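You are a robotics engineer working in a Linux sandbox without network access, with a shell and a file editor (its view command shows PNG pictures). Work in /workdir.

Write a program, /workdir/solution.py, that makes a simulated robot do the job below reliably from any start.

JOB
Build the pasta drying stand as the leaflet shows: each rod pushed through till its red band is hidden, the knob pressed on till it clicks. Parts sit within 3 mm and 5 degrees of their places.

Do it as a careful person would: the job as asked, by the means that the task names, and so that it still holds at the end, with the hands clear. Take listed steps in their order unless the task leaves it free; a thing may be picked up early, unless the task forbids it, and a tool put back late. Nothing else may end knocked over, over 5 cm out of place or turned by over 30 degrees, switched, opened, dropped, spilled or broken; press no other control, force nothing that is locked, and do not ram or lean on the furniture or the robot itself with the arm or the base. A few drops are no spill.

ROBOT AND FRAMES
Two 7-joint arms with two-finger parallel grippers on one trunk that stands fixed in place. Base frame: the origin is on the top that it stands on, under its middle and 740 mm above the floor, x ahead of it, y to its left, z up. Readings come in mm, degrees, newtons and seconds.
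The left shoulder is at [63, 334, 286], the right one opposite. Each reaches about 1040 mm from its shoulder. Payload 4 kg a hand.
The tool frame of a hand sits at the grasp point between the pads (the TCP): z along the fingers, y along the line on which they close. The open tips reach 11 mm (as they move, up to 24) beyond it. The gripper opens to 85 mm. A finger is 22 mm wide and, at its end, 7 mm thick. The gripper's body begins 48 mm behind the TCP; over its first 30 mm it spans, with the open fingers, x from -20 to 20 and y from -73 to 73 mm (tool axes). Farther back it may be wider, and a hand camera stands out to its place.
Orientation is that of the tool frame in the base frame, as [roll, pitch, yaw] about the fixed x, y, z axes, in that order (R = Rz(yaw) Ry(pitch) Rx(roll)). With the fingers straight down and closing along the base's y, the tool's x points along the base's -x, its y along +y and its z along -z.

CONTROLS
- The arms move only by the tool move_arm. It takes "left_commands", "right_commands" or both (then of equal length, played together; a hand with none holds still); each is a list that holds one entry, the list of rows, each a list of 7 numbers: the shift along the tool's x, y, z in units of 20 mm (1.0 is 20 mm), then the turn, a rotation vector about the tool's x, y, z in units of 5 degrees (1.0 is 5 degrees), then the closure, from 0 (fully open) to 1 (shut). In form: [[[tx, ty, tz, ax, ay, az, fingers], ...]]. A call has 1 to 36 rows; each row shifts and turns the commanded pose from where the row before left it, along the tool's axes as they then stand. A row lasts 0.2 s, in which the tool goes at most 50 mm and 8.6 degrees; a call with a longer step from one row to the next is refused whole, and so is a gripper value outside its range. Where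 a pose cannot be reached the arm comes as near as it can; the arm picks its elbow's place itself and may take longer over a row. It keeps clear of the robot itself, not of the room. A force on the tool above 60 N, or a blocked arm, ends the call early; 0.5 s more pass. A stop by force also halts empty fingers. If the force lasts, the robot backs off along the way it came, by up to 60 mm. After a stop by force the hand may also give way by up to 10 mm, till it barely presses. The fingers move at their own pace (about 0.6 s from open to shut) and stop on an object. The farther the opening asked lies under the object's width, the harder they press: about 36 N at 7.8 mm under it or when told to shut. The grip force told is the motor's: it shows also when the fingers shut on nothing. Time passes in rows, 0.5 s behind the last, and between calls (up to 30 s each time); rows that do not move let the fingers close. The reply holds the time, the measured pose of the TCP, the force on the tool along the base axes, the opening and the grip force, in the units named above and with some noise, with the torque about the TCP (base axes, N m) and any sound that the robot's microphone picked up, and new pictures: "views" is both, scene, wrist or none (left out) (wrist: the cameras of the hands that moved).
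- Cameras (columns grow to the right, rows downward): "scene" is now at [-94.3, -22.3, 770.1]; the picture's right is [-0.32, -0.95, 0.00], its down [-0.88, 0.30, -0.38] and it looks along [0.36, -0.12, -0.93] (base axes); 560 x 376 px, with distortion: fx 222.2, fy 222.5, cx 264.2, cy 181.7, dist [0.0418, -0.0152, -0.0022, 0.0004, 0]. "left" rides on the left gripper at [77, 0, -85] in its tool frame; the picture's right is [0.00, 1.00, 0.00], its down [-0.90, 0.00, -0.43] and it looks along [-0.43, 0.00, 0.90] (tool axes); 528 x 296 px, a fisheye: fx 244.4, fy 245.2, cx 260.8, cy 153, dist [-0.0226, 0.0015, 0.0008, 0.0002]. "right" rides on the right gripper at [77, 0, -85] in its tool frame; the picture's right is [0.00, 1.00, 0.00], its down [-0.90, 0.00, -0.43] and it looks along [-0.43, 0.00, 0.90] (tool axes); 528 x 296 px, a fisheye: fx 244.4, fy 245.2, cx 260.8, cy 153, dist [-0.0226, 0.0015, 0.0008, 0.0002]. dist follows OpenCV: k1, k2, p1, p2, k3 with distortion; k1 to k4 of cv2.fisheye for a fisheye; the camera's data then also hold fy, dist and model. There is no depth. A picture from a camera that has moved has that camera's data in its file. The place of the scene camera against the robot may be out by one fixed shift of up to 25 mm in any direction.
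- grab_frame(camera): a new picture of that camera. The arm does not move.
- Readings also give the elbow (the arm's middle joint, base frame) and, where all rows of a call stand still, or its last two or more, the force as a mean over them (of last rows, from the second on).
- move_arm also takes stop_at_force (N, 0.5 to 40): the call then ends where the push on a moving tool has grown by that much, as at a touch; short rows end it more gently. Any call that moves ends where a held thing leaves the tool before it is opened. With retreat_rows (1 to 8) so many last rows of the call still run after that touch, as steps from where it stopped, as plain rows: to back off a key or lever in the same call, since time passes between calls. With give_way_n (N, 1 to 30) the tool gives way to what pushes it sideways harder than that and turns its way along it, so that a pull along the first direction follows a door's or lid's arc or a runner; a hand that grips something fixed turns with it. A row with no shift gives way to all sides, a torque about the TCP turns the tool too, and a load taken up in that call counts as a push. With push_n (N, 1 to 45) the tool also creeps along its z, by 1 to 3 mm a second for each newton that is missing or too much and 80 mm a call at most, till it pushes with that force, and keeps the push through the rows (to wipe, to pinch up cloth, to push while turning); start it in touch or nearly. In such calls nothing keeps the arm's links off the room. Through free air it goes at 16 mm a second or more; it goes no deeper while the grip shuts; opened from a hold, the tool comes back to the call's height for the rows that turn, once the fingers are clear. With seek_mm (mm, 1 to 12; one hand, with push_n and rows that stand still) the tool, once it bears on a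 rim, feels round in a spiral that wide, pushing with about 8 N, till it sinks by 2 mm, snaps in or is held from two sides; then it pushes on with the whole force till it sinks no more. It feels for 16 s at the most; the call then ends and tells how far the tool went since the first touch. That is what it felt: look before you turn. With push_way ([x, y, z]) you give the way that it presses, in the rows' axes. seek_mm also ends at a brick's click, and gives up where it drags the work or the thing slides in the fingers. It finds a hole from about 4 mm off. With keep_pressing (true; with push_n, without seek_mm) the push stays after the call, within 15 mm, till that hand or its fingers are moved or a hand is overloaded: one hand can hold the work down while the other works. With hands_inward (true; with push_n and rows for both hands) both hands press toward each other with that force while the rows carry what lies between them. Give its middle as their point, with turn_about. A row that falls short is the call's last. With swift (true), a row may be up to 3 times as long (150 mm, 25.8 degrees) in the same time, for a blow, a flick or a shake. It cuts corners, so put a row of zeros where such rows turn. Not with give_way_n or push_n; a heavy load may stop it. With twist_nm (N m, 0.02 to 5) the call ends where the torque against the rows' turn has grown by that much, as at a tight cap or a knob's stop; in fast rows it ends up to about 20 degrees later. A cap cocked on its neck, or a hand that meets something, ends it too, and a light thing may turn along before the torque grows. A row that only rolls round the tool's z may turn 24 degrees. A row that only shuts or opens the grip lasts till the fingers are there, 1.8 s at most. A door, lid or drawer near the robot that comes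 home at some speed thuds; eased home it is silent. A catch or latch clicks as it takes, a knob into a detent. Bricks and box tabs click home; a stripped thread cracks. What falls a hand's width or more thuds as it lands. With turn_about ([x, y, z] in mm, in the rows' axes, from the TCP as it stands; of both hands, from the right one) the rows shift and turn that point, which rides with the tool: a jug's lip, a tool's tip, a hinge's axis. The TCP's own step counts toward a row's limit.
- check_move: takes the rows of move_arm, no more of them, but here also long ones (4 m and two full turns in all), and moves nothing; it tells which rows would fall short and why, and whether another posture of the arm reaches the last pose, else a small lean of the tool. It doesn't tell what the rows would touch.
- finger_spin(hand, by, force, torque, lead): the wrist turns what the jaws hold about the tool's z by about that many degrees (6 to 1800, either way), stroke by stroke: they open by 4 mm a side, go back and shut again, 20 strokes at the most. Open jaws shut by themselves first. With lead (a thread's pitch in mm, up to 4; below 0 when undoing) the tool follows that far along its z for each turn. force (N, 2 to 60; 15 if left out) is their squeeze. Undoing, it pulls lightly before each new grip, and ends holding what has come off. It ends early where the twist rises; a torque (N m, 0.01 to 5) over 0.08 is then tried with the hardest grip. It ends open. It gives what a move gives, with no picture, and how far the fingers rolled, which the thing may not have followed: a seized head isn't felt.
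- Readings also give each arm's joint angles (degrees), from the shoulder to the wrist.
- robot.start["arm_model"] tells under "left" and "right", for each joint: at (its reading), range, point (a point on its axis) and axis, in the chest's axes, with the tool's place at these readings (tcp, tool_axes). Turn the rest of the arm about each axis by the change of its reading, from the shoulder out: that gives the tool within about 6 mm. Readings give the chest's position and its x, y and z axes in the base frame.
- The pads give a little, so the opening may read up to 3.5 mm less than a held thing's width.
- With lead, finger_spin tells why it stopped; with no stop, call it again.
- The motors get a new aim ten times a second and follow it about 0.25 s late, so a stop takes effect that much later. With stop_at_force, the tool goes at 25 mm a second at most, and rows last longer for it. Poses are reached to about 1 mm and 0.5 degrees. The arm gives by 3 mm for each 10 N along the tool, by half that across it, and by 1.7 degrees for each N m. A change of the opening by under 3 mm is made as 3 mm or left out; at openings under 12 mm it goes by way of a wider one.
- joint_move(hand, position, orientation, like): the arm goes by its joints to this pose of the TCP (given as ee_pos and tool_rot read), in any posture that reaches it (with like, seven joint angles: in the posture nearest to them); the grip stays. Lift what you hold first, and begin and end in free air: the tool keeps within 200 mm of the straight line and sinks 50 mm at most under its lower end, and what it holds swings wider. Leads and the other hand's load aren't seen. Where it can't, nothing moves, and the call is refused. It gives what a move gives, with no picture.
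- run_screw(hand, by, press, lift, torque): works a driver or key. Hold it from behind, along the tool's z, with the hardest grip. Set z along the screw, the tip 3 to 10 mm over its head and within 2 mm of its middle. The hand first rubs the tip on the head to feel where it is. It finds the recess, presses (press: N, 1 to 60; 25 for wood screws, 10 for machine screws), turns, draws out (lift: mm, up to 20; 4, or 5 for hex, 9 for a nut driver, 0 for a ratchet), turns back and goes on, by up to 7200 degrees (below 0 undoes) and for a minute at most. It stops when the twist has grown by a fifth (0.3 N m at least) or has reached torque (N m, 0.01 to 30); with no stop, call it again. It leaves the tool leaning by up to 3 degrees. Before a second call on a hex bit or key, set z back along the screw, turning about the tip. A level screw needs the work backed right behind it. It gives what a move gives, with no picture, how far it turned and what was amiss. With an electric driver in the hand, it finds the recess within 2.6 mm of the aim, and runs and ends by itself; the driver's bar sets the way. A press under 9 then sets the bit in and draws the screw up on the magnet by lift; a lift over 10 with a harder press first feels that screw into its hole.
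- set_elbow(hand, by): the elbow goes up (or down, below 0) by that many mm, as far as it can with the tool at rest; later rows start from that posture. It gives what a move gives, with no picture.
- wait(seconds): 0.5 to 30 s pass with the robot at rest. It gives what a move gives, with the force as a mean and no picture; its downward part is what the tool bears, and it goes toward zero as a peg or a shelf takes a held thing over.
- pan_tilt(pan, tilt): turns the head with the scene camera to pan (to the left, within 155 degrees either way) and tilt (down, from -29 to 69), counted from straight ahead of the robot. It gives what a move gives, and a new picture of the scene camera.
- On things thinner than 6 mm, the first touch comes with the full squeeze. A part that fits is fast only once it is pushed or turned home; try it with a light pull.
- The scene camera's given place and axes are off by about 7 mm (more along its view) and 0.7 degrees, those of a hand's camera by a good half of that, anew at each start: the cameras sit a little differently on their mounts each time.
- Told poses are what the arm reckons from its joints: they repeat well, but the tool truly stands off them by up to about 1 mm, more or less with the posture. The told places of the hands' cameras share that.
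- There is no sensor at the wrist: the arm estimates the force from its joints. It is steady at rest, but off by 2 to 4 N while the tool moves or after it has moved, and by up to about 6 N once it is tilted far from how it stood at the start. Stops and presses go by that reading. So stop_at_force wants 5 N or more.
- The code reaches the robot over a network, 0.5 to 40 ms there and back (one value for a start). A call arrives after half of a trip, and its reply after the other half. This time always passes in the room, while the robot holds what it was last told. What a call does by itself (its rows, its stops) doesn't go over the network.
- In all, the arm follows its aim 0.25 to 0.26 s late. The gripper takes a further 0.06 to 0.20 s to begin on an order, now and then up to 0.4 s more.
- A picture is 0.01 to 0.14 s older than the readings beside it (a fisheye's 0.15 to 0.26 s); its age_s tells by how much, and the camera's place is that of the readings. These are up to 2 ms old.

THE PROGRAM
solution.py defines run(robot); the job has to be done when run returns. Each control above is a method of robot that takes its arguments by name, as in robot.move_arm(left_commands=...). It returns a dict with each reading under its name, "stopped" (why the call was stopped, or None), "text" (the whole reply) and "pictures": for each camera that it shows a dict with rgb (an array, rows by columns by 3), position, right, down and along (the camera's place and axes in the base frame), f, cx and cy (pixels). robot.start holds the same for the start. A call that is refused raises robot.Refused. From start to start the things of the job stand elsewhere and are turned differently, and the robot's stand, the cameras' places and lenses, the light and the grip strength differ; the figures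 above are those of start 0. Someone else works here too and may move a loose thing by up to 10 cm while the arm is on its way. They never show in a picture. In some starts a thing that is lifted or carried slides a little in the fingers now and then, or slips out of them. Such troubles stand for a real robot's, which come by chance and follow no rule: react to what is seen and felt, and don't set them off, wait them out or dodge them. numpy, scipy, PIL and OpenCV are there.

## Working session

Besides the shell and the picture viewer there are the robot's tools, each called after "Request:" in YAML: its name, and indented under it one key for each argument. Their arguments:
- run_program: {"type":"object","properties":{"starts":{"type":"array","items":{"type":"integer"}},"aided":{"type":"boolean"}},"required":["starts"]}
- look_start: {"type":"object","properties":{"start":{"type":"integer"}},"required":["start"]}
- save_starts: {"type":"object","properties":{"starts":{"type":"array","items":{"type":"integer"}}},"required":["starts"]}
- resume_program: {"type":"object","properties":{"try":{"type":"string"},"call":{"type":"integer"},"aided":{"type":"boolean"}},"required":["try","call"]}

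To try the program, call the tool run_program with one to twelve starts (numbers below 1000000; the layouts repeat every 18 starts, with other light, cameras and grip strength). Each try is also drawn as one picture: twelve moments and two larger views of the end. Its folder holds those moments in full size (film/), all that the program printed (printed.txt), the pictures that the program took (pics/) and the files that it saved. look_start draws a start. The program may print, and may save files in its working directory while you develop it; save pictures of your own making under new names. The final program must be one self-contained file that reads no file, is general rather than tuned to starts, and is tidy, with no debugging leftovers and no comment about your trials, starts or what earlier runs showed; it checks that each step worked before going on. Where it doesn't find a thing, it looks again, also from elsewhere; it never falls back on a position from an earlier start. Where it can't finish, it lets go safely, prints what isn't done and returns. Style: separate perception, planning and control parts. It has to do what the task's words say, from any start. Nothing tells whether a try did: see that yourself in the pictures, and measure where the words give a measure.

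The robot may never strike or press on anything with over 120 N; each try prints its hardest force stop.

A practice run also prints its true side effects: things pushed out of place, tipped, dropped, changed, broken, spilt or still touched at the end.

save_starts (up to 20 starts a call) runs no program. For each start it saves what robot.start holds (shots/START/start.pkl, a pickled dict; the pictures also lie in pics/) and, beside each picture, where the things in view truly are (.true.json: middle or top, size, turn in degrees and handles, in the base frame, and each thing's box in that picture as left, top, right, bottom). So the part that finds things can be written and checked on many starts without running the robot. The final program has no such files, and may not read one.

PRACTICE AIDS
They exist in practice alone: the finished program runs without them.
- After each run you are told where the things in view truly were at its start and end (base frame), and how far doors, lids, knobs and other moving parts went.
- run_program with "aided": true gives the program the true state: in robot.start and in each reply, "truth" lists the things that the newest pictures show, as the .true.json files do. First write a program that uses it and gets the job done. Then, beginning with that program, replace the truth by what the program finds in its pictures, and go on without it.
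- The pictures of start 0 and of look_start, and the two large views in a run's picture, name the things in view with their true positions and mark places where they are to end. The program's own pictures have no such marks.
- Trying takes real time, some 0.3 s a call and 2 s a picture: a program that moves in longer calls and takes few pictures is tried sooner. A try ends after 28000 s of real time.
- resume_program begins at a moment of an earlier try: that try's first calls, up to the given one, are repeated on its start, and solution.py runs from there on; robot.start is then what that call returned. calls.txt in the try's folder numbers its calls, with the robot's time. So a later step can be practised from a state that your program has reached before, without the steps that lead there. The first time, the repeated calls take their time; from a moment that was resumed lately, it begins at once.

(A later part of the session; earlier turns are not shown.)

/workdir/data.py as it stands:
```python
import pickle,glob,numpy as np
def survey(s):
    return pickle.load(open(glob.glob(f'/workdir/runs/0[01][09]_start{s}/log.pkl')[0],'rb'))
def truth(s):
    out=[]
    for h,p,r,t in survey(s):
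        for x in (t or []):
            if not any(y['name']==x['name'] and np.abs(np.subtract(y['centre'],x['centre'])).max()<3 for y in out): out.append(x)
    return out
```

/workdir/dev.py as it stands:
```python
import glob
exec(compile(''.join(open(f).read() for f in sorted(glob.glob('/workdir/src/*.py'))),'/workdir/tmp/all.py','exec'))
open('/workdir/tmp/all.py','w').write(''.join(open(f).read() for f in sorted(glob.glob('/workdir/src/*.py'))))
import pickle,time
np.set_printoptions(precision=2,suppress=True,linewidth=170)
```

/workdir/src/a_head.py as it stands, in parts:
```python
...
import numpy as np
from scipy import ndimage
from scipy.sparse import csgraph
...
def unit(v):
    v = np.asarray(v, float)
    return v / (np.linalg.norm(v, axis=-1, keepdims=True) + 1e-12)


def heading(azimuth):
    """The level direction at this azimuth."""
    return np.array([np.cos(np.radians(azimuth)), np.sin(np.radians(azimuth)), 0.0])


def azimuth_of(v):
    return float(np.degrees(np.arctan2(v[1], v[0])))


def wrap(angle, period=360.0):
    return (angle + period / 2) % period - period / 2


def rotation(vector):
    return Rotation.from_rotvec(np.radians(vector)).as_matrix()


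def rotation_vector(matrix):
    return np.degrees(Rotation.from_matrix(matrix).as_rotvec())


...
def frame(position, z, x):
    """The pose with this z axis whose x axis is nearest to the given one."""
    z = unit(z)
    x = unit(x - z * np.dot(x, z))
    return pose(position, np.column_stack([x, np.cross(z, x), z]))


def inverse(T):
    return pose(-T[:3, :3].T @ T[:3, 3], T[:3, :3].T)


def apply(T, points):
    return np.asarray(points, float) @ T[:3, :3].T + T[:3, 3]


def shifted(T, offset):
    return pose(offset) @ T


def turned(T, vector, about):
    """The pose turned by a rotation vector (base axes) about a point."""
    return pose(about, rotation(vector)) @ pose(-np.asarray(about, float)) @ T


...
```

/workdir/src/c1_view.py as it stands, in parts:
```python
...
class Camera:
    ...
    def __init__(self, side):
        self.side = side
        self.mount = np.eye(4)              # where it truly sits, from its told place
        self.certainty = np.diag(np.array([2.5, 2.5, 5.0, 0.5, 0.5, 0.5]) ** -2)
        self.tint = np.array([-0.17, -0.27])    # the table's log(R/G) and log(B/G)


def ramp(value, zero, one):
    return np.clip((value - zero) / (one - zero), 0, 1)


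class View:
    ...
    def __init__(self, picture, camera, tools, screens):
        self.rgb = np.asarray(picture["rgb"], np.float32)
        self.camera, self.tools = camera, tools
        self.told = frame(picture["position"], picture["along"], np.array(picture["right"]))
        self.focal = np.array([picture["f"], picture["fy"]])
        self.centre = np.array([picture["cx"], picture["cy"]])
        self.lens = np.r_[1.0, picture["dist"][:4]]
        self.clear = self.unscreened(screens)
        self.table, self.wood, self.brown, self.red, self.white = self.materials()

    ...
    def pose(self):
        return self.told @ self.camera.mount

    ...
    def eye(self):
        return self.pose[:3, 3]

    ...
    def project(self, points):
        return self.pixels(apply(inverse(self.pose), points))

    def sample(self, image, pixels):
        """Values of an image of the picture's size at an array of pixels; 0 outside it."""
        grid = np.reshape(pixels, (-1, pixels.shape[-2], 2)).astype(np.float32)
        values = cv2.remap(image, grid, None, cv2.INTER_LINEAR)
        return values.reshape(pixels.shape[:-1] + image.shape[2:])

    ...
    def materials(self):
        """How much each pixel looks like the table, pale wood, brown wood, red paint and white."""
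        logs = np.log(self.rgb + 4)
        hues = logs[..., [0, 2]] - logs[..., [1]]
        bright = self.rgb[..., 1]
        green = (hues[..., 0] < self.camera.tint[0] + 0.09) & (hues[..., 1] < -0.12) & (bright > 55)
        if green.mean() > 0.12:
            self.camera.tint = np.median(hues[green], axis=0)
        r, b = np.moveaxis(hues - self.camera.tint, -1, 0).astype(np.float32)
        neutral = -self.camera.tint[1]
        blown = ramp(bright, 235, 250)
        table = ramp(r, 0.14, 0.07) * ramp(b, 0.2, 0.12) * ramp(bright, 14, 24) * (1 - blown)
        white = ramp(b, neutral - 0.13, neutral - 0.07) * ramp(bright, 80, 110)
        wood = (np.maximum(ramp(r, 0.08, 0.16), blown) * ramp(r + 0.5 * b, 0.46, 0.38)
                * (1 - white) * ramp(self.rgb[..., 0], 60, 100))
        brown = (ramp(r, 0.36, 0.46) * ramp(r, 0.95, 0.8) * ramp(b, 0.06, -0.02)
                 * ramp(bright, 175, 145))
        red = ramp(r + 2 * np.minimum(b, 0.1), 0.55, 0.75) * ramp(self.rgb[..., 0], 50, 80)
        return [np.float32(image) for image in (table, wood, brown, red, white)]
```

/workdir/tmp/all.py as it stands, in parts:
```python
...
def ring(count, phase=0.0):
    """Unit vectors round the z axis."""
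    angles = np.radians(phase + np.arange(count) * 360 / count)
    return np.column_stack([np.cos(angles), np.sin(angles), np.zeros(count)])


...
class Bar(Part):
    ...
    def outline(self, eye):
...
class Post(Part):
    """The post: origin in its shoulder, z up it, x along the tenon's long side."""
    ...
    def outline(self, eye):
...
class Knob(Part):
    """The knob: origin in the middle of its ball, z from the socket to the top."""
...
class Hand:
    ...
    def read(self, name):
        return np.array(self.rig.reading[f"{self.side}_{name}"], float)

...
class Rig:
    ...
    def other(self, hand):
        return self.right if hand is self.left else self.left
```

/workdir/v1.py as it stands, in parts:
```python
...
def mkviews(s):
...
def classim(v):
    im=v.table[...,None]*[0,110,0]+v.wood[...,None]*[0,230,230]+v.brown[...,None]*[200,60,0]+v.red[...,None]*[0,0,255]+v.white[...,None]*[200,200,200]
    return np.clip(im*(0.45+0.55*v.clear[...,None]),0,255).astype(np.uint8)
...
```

View /workdir/tmp/m.png

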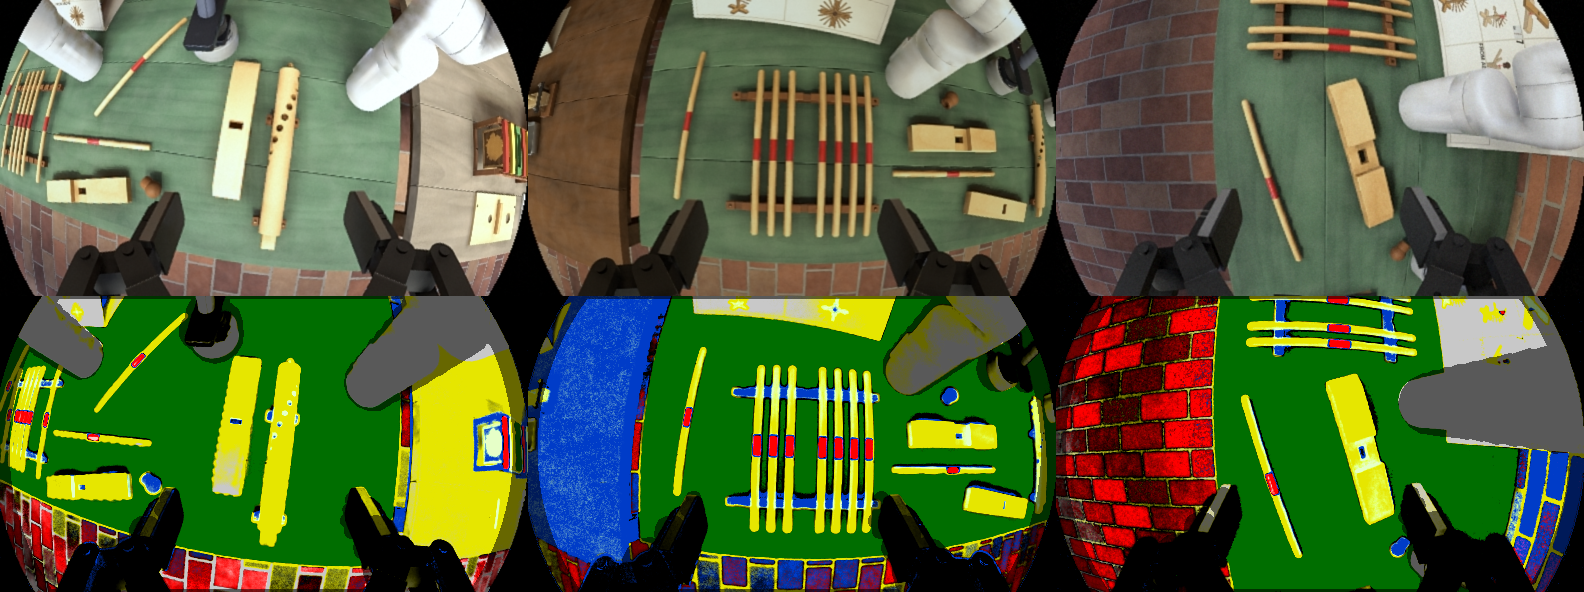

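```bash
cd /workdir && python3 - <<'EOF'
s=open('src/c1_view.py').read()
s=s.replace("self.table, self.wood, self.brown, self.red, self.white = self.materials()","self.table, self.wood, self.brown, self.red = self.materials()")
s=s.replace('pale wood, brown wood, red paint and white."""','pale wood, brown wood and red paint."""')
s=s.replace("        neutral = -self.camera.tint[1]\n","")
s=s.replace("        white = ramp(b, neutral - 0.13, neutral - 0.07) * ramp(bright, 80, 110)\n","")
s=s.replace("* (1 - white) * ramp","* ramp").replace("brown, red, white)","brown, red)")
open('src/c1_view.py','w').write(s)
s=open('v1.py').read().replace("+v.white[...,None]*[200,200,200]","");open('v1.py','w').write(s)
EOF
cat > src/c2_fit.py <<'EOF'


# =============================================================================
# Perception: fitting outlines
# =============================================================================

# How far a pose may be from its first guess, as shifts (mm) and turns (degrees).
FIXED = np.full(6, 1e-3)
FLAT = np.array([10, 10, 0.1, 0.05, 0.05, 6])
LYING = np.array([10, 10, 4, 2.5, 2.5, 6])
LOOSE = np.array([10, 10, 10, 8, 8, 8])
GRIPPED = np.array([4, 0.7, 4, 0.7, 4, 0.7])            # tool axes
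ARM_ERROR = np.array([0.5, 0.5, 0.5, 0.1, 0.1, 0.1])

# For each kind of edge, the mix of red, green and blue that drops on the way out.
EDGE_MIX = np.array([[0.8, 0.2, 0], [0.6, 0.4, 0], [0, 1, 0], [1.6, -1.6, 0]], np.float32)


def nudge(change, pivot=np.zeros(3)):
    """The small motion with this shift and this turn about the pivot."""
    return shifted(turned(np.eye(4), change[3:6], pivot), change[:3])


class Match:
    """A part's outline in one view, and the edges found near it."""

    def __init__(self, view, part, local_pose, reach, kinds=None):
        """local_pose is the part's pose in the camera's frame; reach is in mm."""
        self.view, self.part = view, part
        rows = part.outline(inverse(local_pose)[:3, 3])
        local = apply(local_pose, rows[:, :3])
        pixels = view.pixels(local)
        shown = view.sample(view.clear, pixels) > 0.9
        if kinds is not None:
            shown &= np.isin(rows[:, 9], kinds)
        rows, local, pixels = rows[shown], local[shown], pixels[shown]
        self.points, self.kinds = rows[:, :3], rows[:, 9].astype(int)
        along = unit(view.pixels(local + 0.1 * rows[:, 3:6] @ local_pose[:3, :3].T) - pixels)
        outward = view.pixels(local + 0.1 * rows[:, 6:9] @ local_pose[:3, :3].T) - pixels
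        normals = along[:, ::-1] * [1, -1]
        self.normals = normals * np.sign((normals * outward).sum(1))[:, None]
        self.edges, self.found = pixels, np.zeros(len(rows), bool)
        if len(rows):
            self.search(pixels, along, np.clip(
                reach * view.focal[0] / np.linalg.norm(local, axis=1), 1.8, 22))

    def search(self, pixels, along, radii):
        view, step = self.view, 0.4
        count = int(radii.max() / step) + 6
        offsets = np.arange(-count, count + 1) * step
        lines = pixels[:, None] + offsets[:, None] * self.normals[:, None]
        colours = sum(view.sample(view.rgb, lines + k * along[:, None]) for k in (-0.8, 0, 0.8)) / 3
        signal = np.einsum("nsc,nc->ns", colours, EDGE_MIX[self.kinds])
        drop = -ndimage.gaussian_filter1d(signal, 0.55 / step, axis=1, order=1) / step

        def inside(image):
            return np.roll(view.sample(image, lines), 5, axis=1)

        def outside(image):
            return np.roll(view.sample(image, lines), -5, axis=1)

        wood, table = inside(view.wood), outside(view.table)
        fitting = np.choose(self.kinds[:, None], [
            wood * np.maximum(1 - 0.85 * outside(view.wood), table), wood * (1 - 0.5 * table),
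            wood * outside(view.red), inside(view.brown)]) * outside(view.clear)
        peaks = (drop >= np.roll(drop, 1, axis=1)) & (drop > np.roll(drop, -1, axis=1))
        scores = (peaks * (np.abs(offsets) <= radii[:, None]) * fitting * np.minimum(drop, 45)
                  / (1 + (offsets / radii[:, None]) ** 2))
        rows, best = np.arange(len(pixels)), scores.argmax(1).clip(1, 2 * count - 1)
        before, top, after = (drop[rows, best + k] for k in (-1, 0, 1))
        fine = np.clip(0.5 * (before - after) / np.minimum(before - 2 * top + after, -1e-6), -1, 1)
        self.edges = pixels + (offsets[best] + step * fine)[:, None] * self.normals
        self.found = scores[rows, best] > 4.5

    def misses(self, local_pose):
        """How many pixels each sample lies outside its edge, its place, and the gradient there."""
        local = apply(local_pose, self.points)
        reach = [(self.view.pixels(local + shift) * self.normals).sum(1)
                 for shift in (0, 0.01 * X, 0.01 * Y, 0.01 * Z)]
        gradient = (np.array(reach[1:]) - reach[0]).T / 0.01
        return reach[0] - (self.edges * self.normals).sum(1), local, gradient


class Fit:
    """Moves parts until their outlines lie on the edges in some views.

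    slack tells for each part how uncertain its pose is.  The error of the arm that holds the
    camera is estimated for each view; with calibrate, so are the cameras' mounts.
    """

    def __init__(self, slack, views, reach=6.0, calibrate=False):
        self.parts, self.views = list(slack), list(views)
        self.cameras = list(dict.fromkeys(view.camera for view in self.views))
        blocks = [np.diag(np.asarray(slack[part], float) ** -2) for part in self.parts]
        blocks += [np.diag(np.r_[ARM_ERROR, 0.2] ** -2) for _ in self.views]
        blocks += [camera.certainty if calibrate else np.diag(FIXED ** -2)
                   for camera in self.cameras]
        ends = np.cumsum([len(block) for block in blocks])
        self.slots = {owner: slice(end - len(block), end) for owner, end, block
                      in zip(self.parts + self.views + self.cameras, ends, blocks)}
        self.prior = linalg.block_diag(*blocks)
        self.change = np.zeros(ends[-1])
        for radius in (reach, 0.55 * reach, 0.3 * reach, 0.1 * reach):
            self.matches = [Match(view, part, self.local_pose(view, part), radius)
                            for view, part in itertools.product(self.views, self.parts)]
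            self.settle(radius)
        self.support = {part: self.agreement(part) for part in self.parts}
        self.covariance = np.linalg.inv(self.information)
        for part in self.parts:
            part.pose = self.moved(part)
        if calibrate:
            for camera in self.cameras:
                slot = self.slots[camera]
                camera.mount = camera.mount @ nudge(self.change[slot])
                camera.certainty = np.linalg.inv(self.covariance[slot, slot])

    def pivot(self, part):
        return np.zeros(3) if part.carrier else part.centre

    def moved(self, part):
        return nudge(self.change[self.slots[part]], self.pivot(part)) @ part.pose

    def base_in_camera(self, view, part):
        """The frame that the part's pose is given in, as the camera sees it."""
        camera = view.pose @ nudge(self.change[self.slots[view.camera]])
        if part.carrier != view.camera.side:
            camera = camera @ nudge(self.change[self.slots[view]])
        return inverse(camera) @ view.tools[part.carrier] if part.carrier else inverse(camera)

    def local_pose(self, view, part):
        return self.base_in_camera(view, part) @ self.moved(part)

    def linearise(self, match):
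        """The misses of a match's edges and their derivatives."""
        view, part = match.view, match.part
        misses, local, gradient = (a[match.found] for a in match.misses(self.local_pose(view, part)))
        base = self.base_in_camera(view, part)
        lever = local - apply(base, self.pivot(part) + self.change[self.slots[part]][:3])
        by_camera = -np.hstack([gradient, np.radians(np.cross(local, gradient))])
        J = np.zeros((len(misses), len(self.change)))
        J[:, self.slots[part]] = np.hstack([gradient @ base[:3, :3],
                                            np.radians(np.cross(lever, gradient)) @ base[:3, :3]])
        J[:, self.slots[view.camera]] = by_camera
        J[:, self.slots[view]] = np.column_stack([by_camera * (part.carrier != view.camera.side),
                                                  np.ones(len(misses))])
        return misses + self.change[self.slots[view]][6], J

    def settle(self, radius):
        misses, J = (np.concatenate(a) for a in zip(*map(self.linearise, self.matches)))
        step = np.zeros(len(self.change))
        for scale in np.geomspace(1 + 1.5 * radius, 0.35 + 0.1 * radius, 8):
            weights = 4 / (1 + ((misses + J @ step) / scale) ** 2) ** 1.5
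            self.information = J.T @ (J * weights[:, None]) + self.prior
            step = -np.linalg.solve(self.information,
                                    J.T @ (weights * misses) + self.prior @ self.change)
        self.change += step

    def agreement(self, part):
        """For each kind of edge, how many samples are in view and how many lie on an edge."""
        counts = np.zeros((4, 2))
        for match in self.matches:
            if match.part is part:
                good = np.abs(self.linearise(match)[0]) < 0.9
                counts[:, 0] += np.bincount(match.kinds, minlength=4)
                counts[:, 1] += np.bincount(match.kinds[match.found][good], minlength=4)
        return counts

    def share(self, part, *kinds):
        """The share of a part's visible outline that lies on edges; low if little is visible."""
        shown, good = self.support[part][list(kinds) or slice(None)].sum(0)
        return good / (shown + 3)

    def doubt(self, part):
        """Standard deviations of a part's shifts and turns."""
        return np.sqrt(np.diag(self.covariance)[self.slots[part]])
EOF
sed -i 's/^from scipy import ndimage/from scipy import linalg, ndimage/' src/a_head.py
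cat > src/c3_find.py <<'EOF'


# =============================================================================
# Perception: finding things on the table
# =============================================================================

class Raster:
    """A grid of cells over the table and its surroundings."""

    CELL = 3.0
    ORIGIN = np.array([-240.0, -990.0])
    SHAPE = (300, 610)
    places = ORIGIN + CELL * np.moveaxis(np.indices(SHAPE), 0, -1)

    @classmethod
    def at(cls, image, points):
        cells = np.moveaxis((np.asarray(points)[..., :2] - cls.ORIGIN) / cls.CELL, -1, 0)
        values = ndimage.map_coordinates(image, cells.reshape(2, -1), order=1, mode="nearest")
        return values.reshape(cells.shape[1:])

    @classmethod
    def distance(cls, mask):
        """How far each cell is from the mask."""
        if not mask.any():
            return np.full(cls.SHAPE, 1e3, np.float32)
        return cls.CELL * cv2.distanceTransform(np.uint8(~mask), cv2.DIST_L2, 5)

    @classmethod
    def grown(cls, mask, by):
        return cls.distance(mask) <= by if by > 0 else cls.distance(~mask) > -by

    @classmethod
    def under(cls, capsules, margin=0.0):
        """The cells under these capsules."""
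        mask = np.zeros(cls.SHAPE, np.uint8)
        for capsule in capsules:
            ends = [np.round((capsule[i:i + 2] - cls.ORIGIN) / cls.CELL)[::-1].astype(int)
                    for i in (0, 3)]
            cv2.line(mask, *ends, 1, max(1, round(2 * (capsule[6] + margin) / cls.CELL)))
        return mask > 0


def from_above(view, height):
    """Pixels of the raster's cells at this height, and how well the view shows each."""
    points = np.insert(Raster.places, 2, height, axis=-1)
    pixels, rays = view.project(points), view.eye - points
    steepness = rays[..., 2] / np.linalg.norm(rays, axis=-1)
    return pixels, view.sample(view.clear, pixels) * (steepness > 0.42) * steepness ** 8


def mosaic(views, material, height):
    """A material's map at this height, from the steepest views; and which cells were seen."""
    total, weight = np.zeros((2, *Raster.SHAPE))
    for view in views:
        pixels, quality = from_above(view, height)
        total += quality * view.sample(getattr(view, material), pixels)
        weight += quality
    return np.float32(total / (weight + 1e-9)), weight > 0


class Ground:
    """The table: where it is, what is bare, and where something bulky stands."""

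    def __init__(self, views):
        self.bare = np.zeros(Raster.SHAPE, bool)
        for view in views:
            pixels, quality = from_above(view, 4.0)
            self.bare |= (quality > 0) & (view.sample(view.table, pixels) > 0.6)
        wide = Raster.grown(Raster.grown(self.bare, -8), 8)
        labels, _ = ndimage.label(Raster.grown(wide, 30))
        wide &= labels == np.bincount(labels[wide]).argmax()
        hull = cv2.convexHull(np.argwhere(wide)[:, ::-1].astype(np.int32))
        self.top = cv2.fillConvexPoly(np.zeros(Raster.SHAPE, np.uint8), hull, 1) > 0
        self.bulky = Raster.grown(Raster.grown(~self.bare, -75), 75)
        self.area = self.top & ~self.bulky


def template_peaks(image, ground, length, width, count):
    """Centres and azimuths of the places that look most like a strip of this size."""
    half = int((length / 2 + 15) / Raster.CELL)
    offsets = Raster.CELL * (np.moveaxis(np.indices((2 * half + 1,) * 2), 0, -1) - half)
    azimuths = np.arange(0, 180, 3)
    scores = []
    for azimuth in azimuths:
        along, across = (np.abs(offsets @ heading(azimuth + turn)[:2]) for turn in (0, 90))
        body = (along < length / 2 - 3) & (across < width / 2 - 2)
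        flank = (along < length / 2) & (np.abs(across - width / 2 - 7) < 4)
        tip = (np.abs(along - length / 2 - 9) < 5) & (across < width / 2)
        kernel = body / body.sum() - 0.5 * flank / flank.sum() - 0.2 * tip / tip.sum()
        scores.append(cv2.filter2D(image, -1, np.float32(kernel), borderType=cv2.BORDER_CONSTANT))
    best, turns = np.max(scores, axis=0) * ground.area, azimuths[np.argmax(scores, axis=0)]
    for cell in peaks_of(best, 0.4, 40, count):
        yield Raster.places[cell], turns[cell]


def peaks_of(scores, least, spacing, count):
    scores = scores.copy()
    for _ in range(count):
        cell = np.unravel_index(scores.argmax(), scores.shape)
        if scores[cell] < least:
            return
        yield cell
        scores[np.linalg.norm(Raster.places - Raster.places[cell], axis=-1) < spacing] = 0


def looks(views, material, points):
    """A material's mean over sets of points (the last axis but one) in the views that show them."""
    total = weight = 0
    for view in views:
        pixels = view.project(points)
        seen = view.sample(view.clear, pixels) * (200 / np.linalg.norm(points - view.eye, axis=-1)) ** 4
        image = view.rgb[..., 1].copy() if material == "light" else getattr(view, material)
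        total, weight = total + (seen * view.sample(image, pixels)).sum(-1), weight + seen.sum(-1)
    return total / (weight + 1e-6)


def best_views(views, point, count=3):
    """The nearest views that show this point."""
    showing = [view for view in views if view.sample(view.clear, view.project(point[None]))[0] > 0.5
               and view.eye[2] - point[2] > 0.4 * np.linalg.norm(view.eye - point)]
    return sorted(showing, key=lambda view: np.linalg.norm(view.eye - point))[:count]


def best_guess(guesses, slack, views, kinds, least, reach=7.0):
    """The guess whose outline fits best, after its fit, or None."""
    rated = []
    for part in guesses:
        near = best_views(views, part.centre)
        if near:
            fit = Fit({part: slack}, near, reach)
            part.rating = sum(weight * fit.share(part, kind) for kind, weight in kinds.items())
            rated.append(part)
    best = max(rated, key=lambda part: part.rating, default=None)
    return best if best and best.rating > least else None


def find_bars(views, ground):
    wood = mosaic(views, "wood", 24.0)[0] * ground.area
    found = []
    for centre, azimuth in template_peaks(wood, ground, Bar.LENGTH, Bar.WIDTH, 4):
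        guesses = [kind(frame([*centre, 0], Z, heading(azimuth))) for kind in (LowerBar, UpperBar)]
        found.append(best_guess(guesses, FLAT, views, {RIM: 0.5, HOLLOW: 0.5}, 0.45))
    found = sorted(filter(None, found), key=lambda bar: bar.rating)
    return list({type(bar): bar for bar in found}.values())


def rolled_to_holes(post, views):
    """Turns a post about its axis until its holes lie on the dark spots in the views."""
    rolls = np.arange(0, 180, 3)
    darkness = np.zeros(len(rolls))
    mouths = np.array([(hole[:3, 3], way * hole[:3, 2]) for hole in Post.holes for way in (-1, 1)])
    for view in views:
        place = view.tools[post.carrier] @ post.pose if post.carrier else post.pose
        axes = np.array([mouths[:, 1] @ (place[:3, :3] @ rotation(roll * Z)).T for roll in rolls])
        points = apply(place, mouths[:, 0]) + (Post.RADIUS - 1) * axes
        pixels = view.project(points)
        weights = ramp((unit(view.eye - points) * axes).sum(-1), 0.5, 0.9)
        weights *= view.sample(view.clear, pixels)
        light = view.sample(view.rgb, pixels)[..., 1]
        if weights.sum() > 0:
            darkness += (weights * (np.average(light, weights=weights) - light)).sum(1)
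    post.pose = post.pose @ pose(axes=rotation(rolls[darkness.argmax()] * Z))
    return post


def find_post(views, ground):
    wood = mosaic(views, "wood", 27.0)[0] * ground.area
    guesses = []
    for centre, azimuth in template_peaks(wood, ground, 330, 2 * Post.RADIUS, 3):
        for axis in (heading(azimuth), -heading(azimuth)):
            post = Post(frame([*centre, 27] - axis * 138, axis, Z))
            near = best_views(views, post.centre)
            if near:
                Fit({post: LYING}, near, 8.0)
                guesses.append(rolled_to_holes(post, near))
    post = best_guess(guesses, [5, 5, 4, 5, 5, 5], views, {RIM: 0.5, HOLLOW: 0.5}, 0.4, 4.0)
    return [post] if post else []


def find_rods(views, ground):
    """Each rod is found by its red band, from which its wood runs out both ways."""
    azimuths = np.arange(0, 180, 1.5)
    reaches = np.r_[-140:-24:8, 28:144:8]
    lines = np.array([reaches[:, None] * heading(azimuth) for azimuth in azimuths])
    aside = np.array([12 * heading(azimuth + 90) for azimuth in azimuths])[:, None]
    rods, spots = [], []
    for view in views:
        count, _, stats, centres = cv2.connectedComponentsWithStats(
            np.uint8(view.red * view.clear > 0.5))
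        pixels, quality = from_above(view, 12.0)
        redness = ndimage.gaussian_filter(view.sample(view.red, pixels), 1.5)
        for cell in peaks_of(redness * (quality > 0.02) * Raster.grown(ground.area, -6), 0.4, 21, 14):
            spots.append((-quality[cell], len(spots), view, np.r_[Raster.places[cell], 12.0]))
    for _, _, view, spot in sorted(spots):
        sight = unit(spot - view.eye)
        if any(np.linalg.norm(np.cross(apply(rod.pose, np.outer((-20, -10, 0, 10, 20), Z)) - spot,
                                       sight), axis=1).min() < 12 for rod in rods):
            continue
        stripe = (looks([view], "wood", spot + lines) - 0.25 * looks([view], "wood", spot + lines + aside)
                  - 0.25 * looks([view], "wood", spot + lines - aside))
        if stripe.max() < 0.4:
            continue
        axis = heading(azimuths[stripe.argmax()])
        guesses = [Rod(frame(spot + sight * (height - 12) / sight[2], axis, Z)) for height in (6, 18)]
        rod = best_guess(guesses, LYING, views, {RIM: 0.8, BAND: 0.2}, 0.33, 5.0)
        if rod and all(np.linalg.norm(rod.centre - other.centre) > 10 for other in rods):
            rods.append(rod)
    return rods


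def find_knob(views, ground):
    brown = mosaic(views, "brown", Knob.RADIUS)[0]
    table = mosaic(views, "table", Knob.RADIUS)[0]
    radii = Raster.CELL * np.hypot(*(np.indices((23, 23)) - 11))
    core, halo = np.float32(radii < 15), np.float32(np.abs(radii - 27) < 4)
    scores = (cv2.filter2D(brown, -1, core / core.sum() - 0.7 * halo / halo.sum())
              + 0.2 * cv2.filter2D(table, -1, halo / halo.sum() - core / core.sum()))
    guesses = []
    for cell in peaks_of(scores * Raster.grown(ground.area, -6), 0.35, 30, 4):
        centre = np.r_[Raster.places[cell], Knob.RADIUS]
        guesses += [Knob(frame(centre + 3 * axis, axis, Z)) for axis in ring(8)]
    knob = best_guess(guesses, [5, 5, 0.5, 6, 6, 25], views, {BROWN: 1.0}, 0.5, 5.0)
    return [knob] if knob else []
EOF
python3 - <<'EOF'
s=open('/workdir/src/c3_find.py').read()
s=s.replace("""        count, _, stats, centres = cv2.connectedComponentsWithStats(
            np.uint8(view.red * view.clear > 0.5))
""","")
open('/workdir/src/c3_find.py','w').write(s)
EOF
cat > t1.py <<'EOF'
from v1 import *
import sys
for s in map(int,sys.argv[1:]):
    t0=time.time(); V=mkviews(s); g=Ground(V); tt=[time.time()-t0]; P=[]
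    for f in (find_bars,find_post,find_rods,find_knob):
        t0=time.time(); P+=f(V,g); tt.append(time.time()-t0)
    tr=[t for t in truth(s) if t['name']!='leaflet']
    def errs():
        out=[]
        for p in P:
            t=min(tr,key=lambda t:np.linalg.norm(p.centre-t['centre'])); ax=p.pose[:3,0 if isinstance(p,Bar) else 2]
            out.append((p.name[:5],p.name.split()[0] in t['name'],np.round(p.centre-t['centre'],1),round(wrap(azimuth_of(ax)-t['yaw'],360 if isinstance(p,(Knob,Post)) else 180),1),round(p.rating,2)))
        return out
    e0=errs(); t0=time.time()
    F=Fit({p:FLAT if isinstance(p,Bar) else LYING for p in P},V,5.0,True); tt.append(time.time()-t0)
    e=errs(); R=[x for x in e if x[0]=='rod']
    print(s,len(P),np.round(tt,1),'rods',len(R),np.abs([x[2] for x in R]).max(0),max(abs(x[3]) for x in R),min(x[4] for x in R))
    print('    ',*[x for x in e if x[0]!='rod'])
    print('    ',[(c.side,np.r_[c.mount[:3,3],rotation_vector(c.mount[:3,:3])].round(2)) for c in F.cameras])
print(np.sqrt(np.diag(np.linalg.inv(F.cameras[0].certainty))))
EOF
python3 t1.py 0 10 2>&1 | sed 's/array//g; s/np.float64//g'
```

```text
0 12 [0.5 1.5 2.3 1.1 1.3 1. ] rods 9 [1.4 0.3 1.9] 0.4 0.55
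     ('lower', True, ([ 0.5, -0.4,  0. ]), 0.1, (0.79)) ('post', True, ([0.3, 0.3, 0.6]), 89.9, (0.91)) ('knob', True, ([-1.3, -2.8, -0. ]), 177.9, (0.94))
     [('left', ([-1.25,  2.19,  2.78,  0.17, -0.19, -0.07])), ('right', ([-0.22,  4.57,  3.6 , -0.1 ,  0.03,  0.36]))]
10 16 [0.5 1.5 2.2 1.2 1.2 1.1] rods 12 [ 3.4  3.5 15.6] 0.6 0.36
     ('lower', True, ([ 1. , -0.3,  0.1]), 0.5, (0.65)) ('upper', True, ([ 0.1, -0.2, -0. ]), -0.2, (0.78)) ('post', True, ([-1.2, -0.4, -0. ]), 90.2, (0.92)) ('knob', True, ([ 2.1,  3.5, -0.2]), 179.8, (0.92))
     [('left', ([ 0.05,  2.35,  0.37, -0.05, -0.1 , -0.04])), ('right', ([ 3.99,  1.03,  7.39, -0.1 ,  0.17, -0.09]))]
[0.37 0.5  0.44 0.08 0.07 0.08]
```

```bash
cd /workdir && python3 - <<'EOF'
s=open('/workdir/src/c2_fit.py').read()
s=s.replace("""        blocks += [camera.certainty if calibrate else np.diag(FIXED ** -2)
                   for camera in self.cameras]
""","""        blocks += [camera.certainty for camera in self.cameras]
""")
s=s.replace("""The error of the arm that holds the
    camera is estimated for each view; with calibrate, so are the cameras' mounts.""","""The arm's error in each view and
    the cameras' mounts are estimated along with them; with calibrate, the mounts are kept.""")
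open('/workdir/src/c2_fit.py','w').write(s)
s=open('/workdir/src/c3_find.py').read()
s=s.replace("(quality > 0.02)","(quality > 0.06)")
s=s.replace("""        if rod and all(np.linalg.norm(rod.centre - other.centre) > 10 for other in rods):
            rods.append(rod)
    return rods
""","""        rods += [rod] if rod and 2 < rod.centre[2] < 40 else []
    distinct = []
    for rod in sorted(rods, key=lambda rod: -rod.rating):
        if all(np.linalg.norm((rod.centre - other.centre)[:2]) > 11 for other in distinct):
            distinct.append(rod)
    return distinct
""")
open('/workdir/src/c3_find.py','w').write(s)
EOF
cat > t1.py <<'EOF'
from v1 import *
import sys
for s in map(int,sys.argv[1:]):
    t0=time.time(); V=mkviews(s); g=Ground(V)
    tr=[t for t in truth(s) if t['name']!='leaflet']
    def errs():
        out=[]
        for p in P:
            c=p.centre-(4*p.pose[:3,2] if isinstance(p,Knob) else 0)
            t=min(tr,key=lambda t:np.linalg.norm(c-t['centre'])); ax=p.pose[:3,0 if isinstance(p,Bar) else 2]
            out.append((p.name[:5],p.name.split()[0] in t['name'],np.round(c-t['centre'],1),round(wrap(azimuth_of(ax)-t['yaw']+{Knob:180,Post:-90}.get(type(p),0),360 if isinstance(p,(Knob,Post)) else 180),1),round(p.rating,2)))
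        return out
    n=[]
    for k in range(2):
        P=[]
        for f in (find_bars,find_post,find_rods,find_knob): P+=f(V,g)
        n.append(len(P))
        if k==0: F=Fit({p:FLAT if isinstance(p,Bar) else LYING for p in P},V,6.0,True)
    e=errs(); R=[x for x in e if x[0]=='rod']
    print(s,n,round(time.time()-t0),'rods',len(R),np.abs([x[2] for x in R]).max(0),max(abs(x[3]) for x in R),min(x[4] for x in R),[np.r_[c.mount[:3,3],rotation_vector(c.mount[:3,:3])].round(1) for c in F.cameras])
    print('    ',*[(x[0],np.abs(x[2]).max(),x[3],x[4]) if x[1] else x for x in e if x[0]!='rod'])
EOF
export OMP_NUM_THREADS=1 OPENBLAS_NUM_THREADS=1; (python3 t1.py 0 1 2 3 4 5 6 7 8 > tmp/a.txt 2>&1 & python3 t1.py 9 10 11 12 13 14 15 16 17 > tmp/b.txt 2>&1; wait); cat tmp/a.txt tmp/b.txt | sed 's/array//g; s/np.float64//g; s/[()]//g; s/  */ /g'
```

```text
0 [12, 12] 13 rods 9 [ 6.1 0.9 15. ] 0.5 0.74 [[-1.2, 2.2, 2.8, 0.2, -0.2, -0.1], [-0.3, 4.6, 3.6, -0.1, 0. , 0.4]]
 'lower', 0.3, 0.2, 0.84 'post', 1.0, -0.1, 0.91 'knob', 1.4, -3.4, 0.95
1 [12, 11] 15 rods 8 [ 5.6 2.3 11.5] 0.3 0.67 [[ 3.2, -4.3, 5.2, 0.2, 0.2, -0.2], [ 1.1, 3.3, 5.7, 0.2, 0.1, -0.1]]
 'lower', 1.5, -0.3, 0.91 'post', 1.2, -0.2, 0.93 'knob', 0.5, 0.1, 0.98
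2 [13, 13] 13 rods 9 [ 3.7 3.1 10.5] 0.6 0.74 [[ 2.7, 1.8, 2.7, 0.3, -0.1, 0.2], [ 0.9, -0.6, 5.9, -0.1, 0.3, 0.4]]
 'upper', 1.3, -0.2, 0.83 'lower', 0.9, -0.4, 0.89 'post', 1.5, 0.1, 0.92 'knob', 1.6, 0.4, 0.98
3 [13, 13] 14 rods 9 [ 4.6 3.7 11.5] 0.3 0.72 [[-1.6, 1. , -0.9, -0.2, -0. , 0.2], [1.8, 0.8, 5.2, 0.2, 0. , 0.1]]
 'lower', 1.0, 0.4, 0.77 'upper', 0.6, 0.1, 0.8 'post', 3.1, 0.1, 0.89 'knob', 1.0, 1.7, 0.96
4 [15, 12] 13 rods 9 [2. 0.4 3.7] 0.4 0.9 [[ 1.1, -0.6, -5.2, 0.1, 0.1, 0.1], [ 1.1, 4.4, -7.8, -0.1, 0.2, -0. ]]
 'upper', 0.8, 0.4, 0.78 'post', 2.0, 0.1, 0.92 'knob', 0.4, 0.2, 0.97
5 [15, 13] 13 rods 9 [9.1 0.8 1.3] 0.4 0.67 [[ 1. , 1.3, -7.7, -0.1, 0.3, 0.1], [ 1.1, 5.3, 0.4, -0.3, -0.3, -0.5]]
 'upper', 1.2, 0.4, 0.79 'lower', 1.1, 0.1, 0.92 'post', 2.2, 0.2, 0.92 'knob', 0.8, 0.3, 0.98
6 [12, 12] 12 rods 9 [9.7 1. 1.1] 0.6 0.66 [[ 4.5, -0.3, -2.9, -0.3, -0.2, 0.2], [ 1.9, 2. , -3.9, -0.1, 0.2, -0.1]]
 'upper', 1.3, -0.4, 0.85 'post', 2.9, 0.1, 0.88 'knob', 1.1, 0.3, 0.96
7 [14, 12] 13 rods 9 [10.7 2.1 11. ] 0.8 0.66 [[ 3.1, -0.1, 0.6, 0.2, -0.1, -0.1], [ 4.6, -1.2, 2.4, -0.3, 0.3, -0.3]]
 'lower', 0.7, 0.1, 0.83 'post', 2.0, 0.2, 0.91 'knob', 1.2, 0.5, 0.98
8 [13, 13] 15 rods 9 [2.7 1. 9.2] 0.5 0.9 [[12.7, -2.5, 2.6, 0.2, -0.7, 0.2], [ 2.6, 1.9, -3.6, 0.3, -0. , -0.2]]
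 'lower', 1.6, 0.2, 0.8 'upper', 1.9, -0.1, 0.88 'post', 1.5, -0.2, 0.93 'knob', 2.5, -1.0, 0.98
9 [13, 13] 15 rods 9 [8.7 1.1 1.7] 0.4 0.65 [[ 4.1, 2.9, 3. , -0.2, -0.1, -0. ], [-1.5, 2.2, 0.1, -0.3, 0.1, 0. ]]
 'upper', 0.8, 0.2, 0.74 'lower', 1.2, 0.0, 0.91 'post', 3.5, -0.4, 0.89 'knob', 1.3, 0.1, 0.97
10 [14, 13] 14 rods 9 [2.7 1.5 2.3] 0.4 0.92 [[ 0. , 1.6, -0.1, -0.2, -0.1, -0. ], [ 6. , 1.4, 7.7, -0.1, 0. , -0.1]]
 'upper', 0.4, -0.2, 0.78 'lower', 1.0, 0.5, 0.88 'post', 1.5, 0.1, 0.92 'knob', 0.3, 0.4, 0.94
11 [12, 12] 13 rods 9 [9.5 1. 3.1] 0.2 0.54 [[-3.9, 2.4, 0.5, 0. , 0.6, -0.6], [-2.8, -0.4, 0.9, 0.1, 0.1, 0.1]]
 'upper', 0.8, 0.3, 0.64 'post', 1.2, 0.1, 0.89 'knob', 1.1, 0.8, 0.96
12 [12, 13] 14 rods 9 [ 3.2 1.5 10.4] 0.2 0.7 [[ 2.6, -0.8, 3.7, -0.2, -0.2, 0.2], [-0.1, -2.4, 9.5, -0.6, -0.3, -0.3]]
 'upper', 2.1, -0.2, 0.76 'lower', 2.0, 0.4, 0.81 'post', 1.9, 0.2, 0.93 'knob', 2.4, 0.5, 0.94
13 [12, 12] 14 rods 9 [6. 0.6 1.1] 0.3 0.69 [[ 0.2, 3.3, 1.5, -0.3, -0.3, -0.2], [-0. , -0.9, 7.9, -0. , 0.1, 0.3]]
 'upper', 1.4, -0.3, 0.81 'post', 2.3, -0.2, 0.91 'knob', 0.6, 3.0, 0.9
14 [14, 13] 12 rods 9 [ 5.4 1.5 14. ] 0.3 0.72 [[ 4.9, 1.3, -3.5, 0. , -0.5, -0.4], [-1.1, 3.7, -2.2, 0.1, 0. , 0.2]]
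 'upper', 1.2, 0.3, 0.75 'lower', 1.6, 0.3, 0.9 'post', 2.1, 0.2, 0.92 'knob', 0.9, 1.5, 0.95
15 [12, 12] 12 rods 9 [3.9 2.3 1.5] 0.2 0.68 [[ 3.6, 5.2, -4.3, -0. , -0.1, -0.1], [-1.8, 2.4, -4.6, 0.1, 0.2, -0.5]]
 'lower', 2.0, -0.3, 0.93 'post', 1.7, 0.0, 0.92 'knob', 1.3, -1.3, 0.98
16 [11, 12] 13 rods 9 [6.7 1.7 2.5] 0.3 0.68 [[-0.5, -2.3, 5.4, -0.1, 0.3, 0.6], [ 1.3, 2.8, 0.9, -0.3, -0.1, 0.3]]
 'upper', 1.6, -0.0, 0.87 'post', 1.5, -0.1, 0.92 'knob', 2.5, -0.6, 0.96
17 [12, 12] 14 rods 9 [9.3 2.4 4.1] 0.5 0.62 [[ 0.4, 0.5, 5.7, -0.3, -0.1, -0. ], [-1.1, 0.2, 8.2, 0.4, 0.2, 0.1]]
 'upper', 0.8, -0.4, 0.77 'post', 1.9, -0.0, 0.91 'knob', 0.2, -0.5, 0.98
```

```bash
cd /workdir && python3 - <<'EOF'
s=open('/workdir/src/c1_view.py').read()
s=s.replace("[2.5, 2.5, 5.0, 0.5, 0.5, 0.5]","[4.0, 4.0, 7.0, 0.4, 0.4, 0.4]")
open('/workdir/src/c1_view.py','w').write(s)
s=open('/workdir/src/c3_find.py').read()
s=s.replace("""    for cell in peaks_of(best, 0.4, 40, count):
        yield Raster.places[cell], turns[cell]
""","""    for _ in range(count):
        for cell in peaks_of(best, 0.4, 0, 1):
            centre, run = np.r_[Raster.places[cell], 0], heading(turns[cell]) * length / 2
            best[Raster.under([[*centre - run, *centre + run, 28]])] = 0
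            yield Raster.places[cell], turns[cell]
""")
s=s.replace("        for capsule in capsules:\n            ends","        for capsule in np.reshape(capsules, (-1, 7)):\n            ends")
s=s.replace("""        axis = heading(azimuths[stripe.argmax()])
""","""        axis = heading(azimuths[stripe.argmax()])
        along = np.arange(-40, 41, 2.0)
        paint = view.sample(view.red, view.project(spot + along[:, None] * axis)) + 1e-6
        spot = spot + np.average(along, weights=paint) * axis
""")
open('/workdir/src/c3_find.py','w').write(s)
EOF
export OMP_NUM_THREADS=1 OPENBLAS_NUM_THREADS=1; (python3 t1.py 0 1 2 3 4 5 6 7 8 > tmp/a.txt 2>&1 & python3 t1.py 9 10 11 12 13 14 15 16 17 > tmp/b.txt 2>&1; wait); cat tmp/a.txt tmp/b.txt | sed 's/array//g; s/np.float64//g; s/[()]//g; s/  */ /g'
```

```text
0 [13, 13] 15 rods 9 [0.7 0.7 1.8] 0.4 0.9 [[-1.3, 2. , 3.5, 0.2, -0.2, -0.1], [-0.4, 4.7, 3.5, -0.1, 0.1, 0.3]]
 'lower', 0.3, 0.2, 0.84 'upper', 1.2, -0.4, 0.86 'post', 1.8, -0.1, 0.91 'knob', 1.2, -3.3, 0.95
1 [13, 12] 15 rods 8 [0.7 2.3 8.3] 0.3 0.89 [[ 2.1, -3.5, 4.1, 0.3, 0.3, -0.3], [ 1.9, 2.9, 4.1, 0.2, -0. , -0. ]]
 'upper', 2.1, -0.0, 0.88 'lower', 1.4, -0.2, 0.91 'post', 1.5, -0.1, 0.93 'knob', 0.4, 0.2, 0.98
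2 [13, 13] 15 rods 9 [0.7 3.1 3.6] 0.6 0.86 [[ 2.6, 1.8, 2.7, 0.3, -0.1, 0.2], [ 1. , -0.7, 6.2, -0.1, 0.3, 0.4]]
 'upper', 1.3, -0.2, 0.83 'lower', 0.9, -0.4, 0.89 'post', 1.6, 0.1, 0.92 'knob', 1.7, 0.5, 0.98
3 [13, 13] 13 rods 9 [0.3 1.3 2.2] 0.3 0.93 [[-1.7, 1.1, -0.9, -0.2, 0. , 0.2], [1.9, 0.8, 5.5, 0.2, 0. , 0.1]]
 'lower', 1.0, 0.4, 0.77 'upper', 0.6, 0.1, 0.8 'post', 3.1, 0.1, 0.89 'knob', 1.1, 1.8, 0.97
4 [14, 13] 15 rods 9 [2. 0.9 3.7] 0.4 0.9 [[ 1.1, -0.7, -5.3, 0. , 0.1, 0.1], [ 1.1, 4.6, -7.9, -0.1, 0.2, -0. ]]
 'upper', 0.8, 0.4, 0.78 'lower', 0.3, -0.3, 0.87 'post', 2.0, 0.1, 0.92 'knob', 0.4, 0.2, 0.97
5 [14, 13] 13 rods 9 [3.5 0.8 6. ] 0.4 0.82 [[ 6.6, 0.9, -8.3, -0.3, -0.4, -0.2], [ 1.1, 6.1, -2.6, -0.2, -0.3, -0.5]]
 'upper', 1.2, 0.5, 0.84 'lower', 1.7, 0.2, 0.91 'post', 2.1, 0.3, 0.91 'knob', 1.4, 0.1, 0.98
6 [13, 13] 14 rods 9 [1.8 0.7 2.4] 0.6 0.88 [[ 4.4, -0.5, -3.8, -0.3, -0.2, 0.2], [ 1.9, 2.2, -5.3, -0.1, 0.2, -0. ]]
 'upper', 1.2, -0.4, 0.85 'lower', 0.9, -0.1, 0.91 'post', 2.1, 0.1, 0.88 'knob', 1.0, 0.1, 0.97
7 [14, 13] 15 rods 9 [1. 1.5 8.6] 0.4 0.76 [[ 3.6, -0.4, 1.8, 0.2, -0.2, -0.1], [ 2.3, -3.1, 1.9, -0.6, 0.6, -0.3]]
 'upper', 1.2, 0.4, 0.77 'lower', 0.4, 0.2, 0.85 'post', 2.3, 0.3, 0.91 'knob', 1.2, 0.4, 0.98
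8 [12, 13] 15 rods 9 [2.7 0.8 8.9] 0.4 0.9 [[14.5, -2.2, 4.1, 0.3, -0.8, 0.2], [ 2.3, 1.7, -3.3, 0.2, 0. , -0.2]]
 'lower', 1.5, 0.1, 0.8 'upper', 1.3, -0.1, 0.85 'post', 1.7, -0.2, 0.93 'knob', 2.0, -1.1, 0.98
9 [13, 13] 15 rods 9 [1.1 0.8 1.9] 0.4 0.91 [[ 4.3, 3. , 2.4, -0.2, -0.1, -0.1], [-1.6, 2.7, -1.1, -0.3, 0.1, 0. ]]
 'upper', 0.7, 0.2, 0.74 'lower', 1.3, 0.0, 0.91 'post', 2.9, -0.4, 0.89 'knob', 1.3, 0.0, 0.97
10 [13, 13] 13 rods 9 [2.7 1.5 1.6] 0.3 0.91 [[ 0.7, 2.2, 0.1, -0.1, -0.2, -0. ], [ 5.9, 1. , 8.8, -0.1, 0. , -0.1]]
 'upper', 0.4, -0.2, 0.78 'lower', 0.9, 0.5, 0.86 'post', 1.7, 0.1, 0.92 'knob', 0.2, 0.5, 0.94
11 [13, 13] 14 rods 9 [1. 0.8 4.6] 0.2 0.78 [[ 0.7, 3.2, 1.2, 0.1, -0. , -0.6], [-2.8, 0.8, -1.7, 0.2, 0.1, 0.1]]
 'upper', 1.4, 0.3, 0.64 'lower', 0.8, -0.4, 0.74 'post', 1.8, 0.1, 0.89 'knob', 1.0, 0.8, 0.96
12 [13, 13] 13 rods 9 [2.5 1.7 7.5] 0.3 0.93 [[ 3.6, -0.8, 6.8, -0.2, -0.2, 0.3], [-1.1, 0. , 10.3, -0.2, -0.1, -0.5]]
 'lower', 2.5, 0.5, 0.81 'upper', 2.1, -0.2, 0.84 'post', 2.8, 0.1, 0.93 'knob', 2.9, 0.9, 0.94
13 [13, 13] 14 rods 9 [1.5 0.4 0.8] 0.3 0.95 [[ 0.4, 3.4, 1.8, -0.2, -0.3, -0.3], [-0.1, -0.9, 8.4, -0. , 0.1, 0.3]]
 'upper', 1.3, -0.3, 0.81 'lower', 0.5, 0.1, 0.86 'post', 2.6, -0.2, 0.91 'knob', 0.5, 3.2, 0.9
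14 [13, 13] 15 rods 9 [2.9 1.5 1.7] 0.3 0.91 [[ 4.9, 1.4, -3.5, 0. , -0.5, -0.4], [-1.1, 3.9, -2.2, 0.1, 0. , 0.2]]
 'upper', 1.2, 0.3, 0.75 'lower', 1.6, 0.3, 0.9 'post', 2.0, 0.2, 0.92 'knob', 0.9, 1.4, 0.95
15 [13, 13] 15 rods 9 [0.9 2.3 1.6] 0.2 0.85 [[ 3.6, 5. , -4.1, -0.1, -0.1, -0. ], [-1.6, 2.4, -4.8, 0.1, 0.1, -0.5]]
 'upper', 1.7, -0.3, 0.88 'lower', 1.9, -0.3, 0.93 'post', 1.9, -0.0, 0.92 'knob', 1.3, -1.4, 0.98
16 [13, 13] 14 rods 9 [2.9 1.7 3.8] 0.3 0.9 [[ 7. , -1. , 6.8, 0.1, -0.7, 0.6], [ 0.2, 1.6, 2.6, -0.4, 0. , 0.2]]
 'lower', 1.0, -0.3, 0.85 'upper', 1.4, -0.2, 0.87 'post', 0.9, -0.2, 0.92 'knob', 2.2, -0.8, 0.96
17 [13, 13] 15 rods 9 [0.7 2.1 1.9] 0.5 0.87 [[ 0.3, 1.1, 5.7, -0.2, -0.1, -0. ], [-1.2, 0.1, 8.1, 0.4, 0.2, 0.1]]
 'upper', 0.8, -0.4, 0.78 'lower', 0.7, -0.2, 0.91 'post', 1.9, -0.0, 0.91 'knob', 0.3, 0.4, 0.98
```

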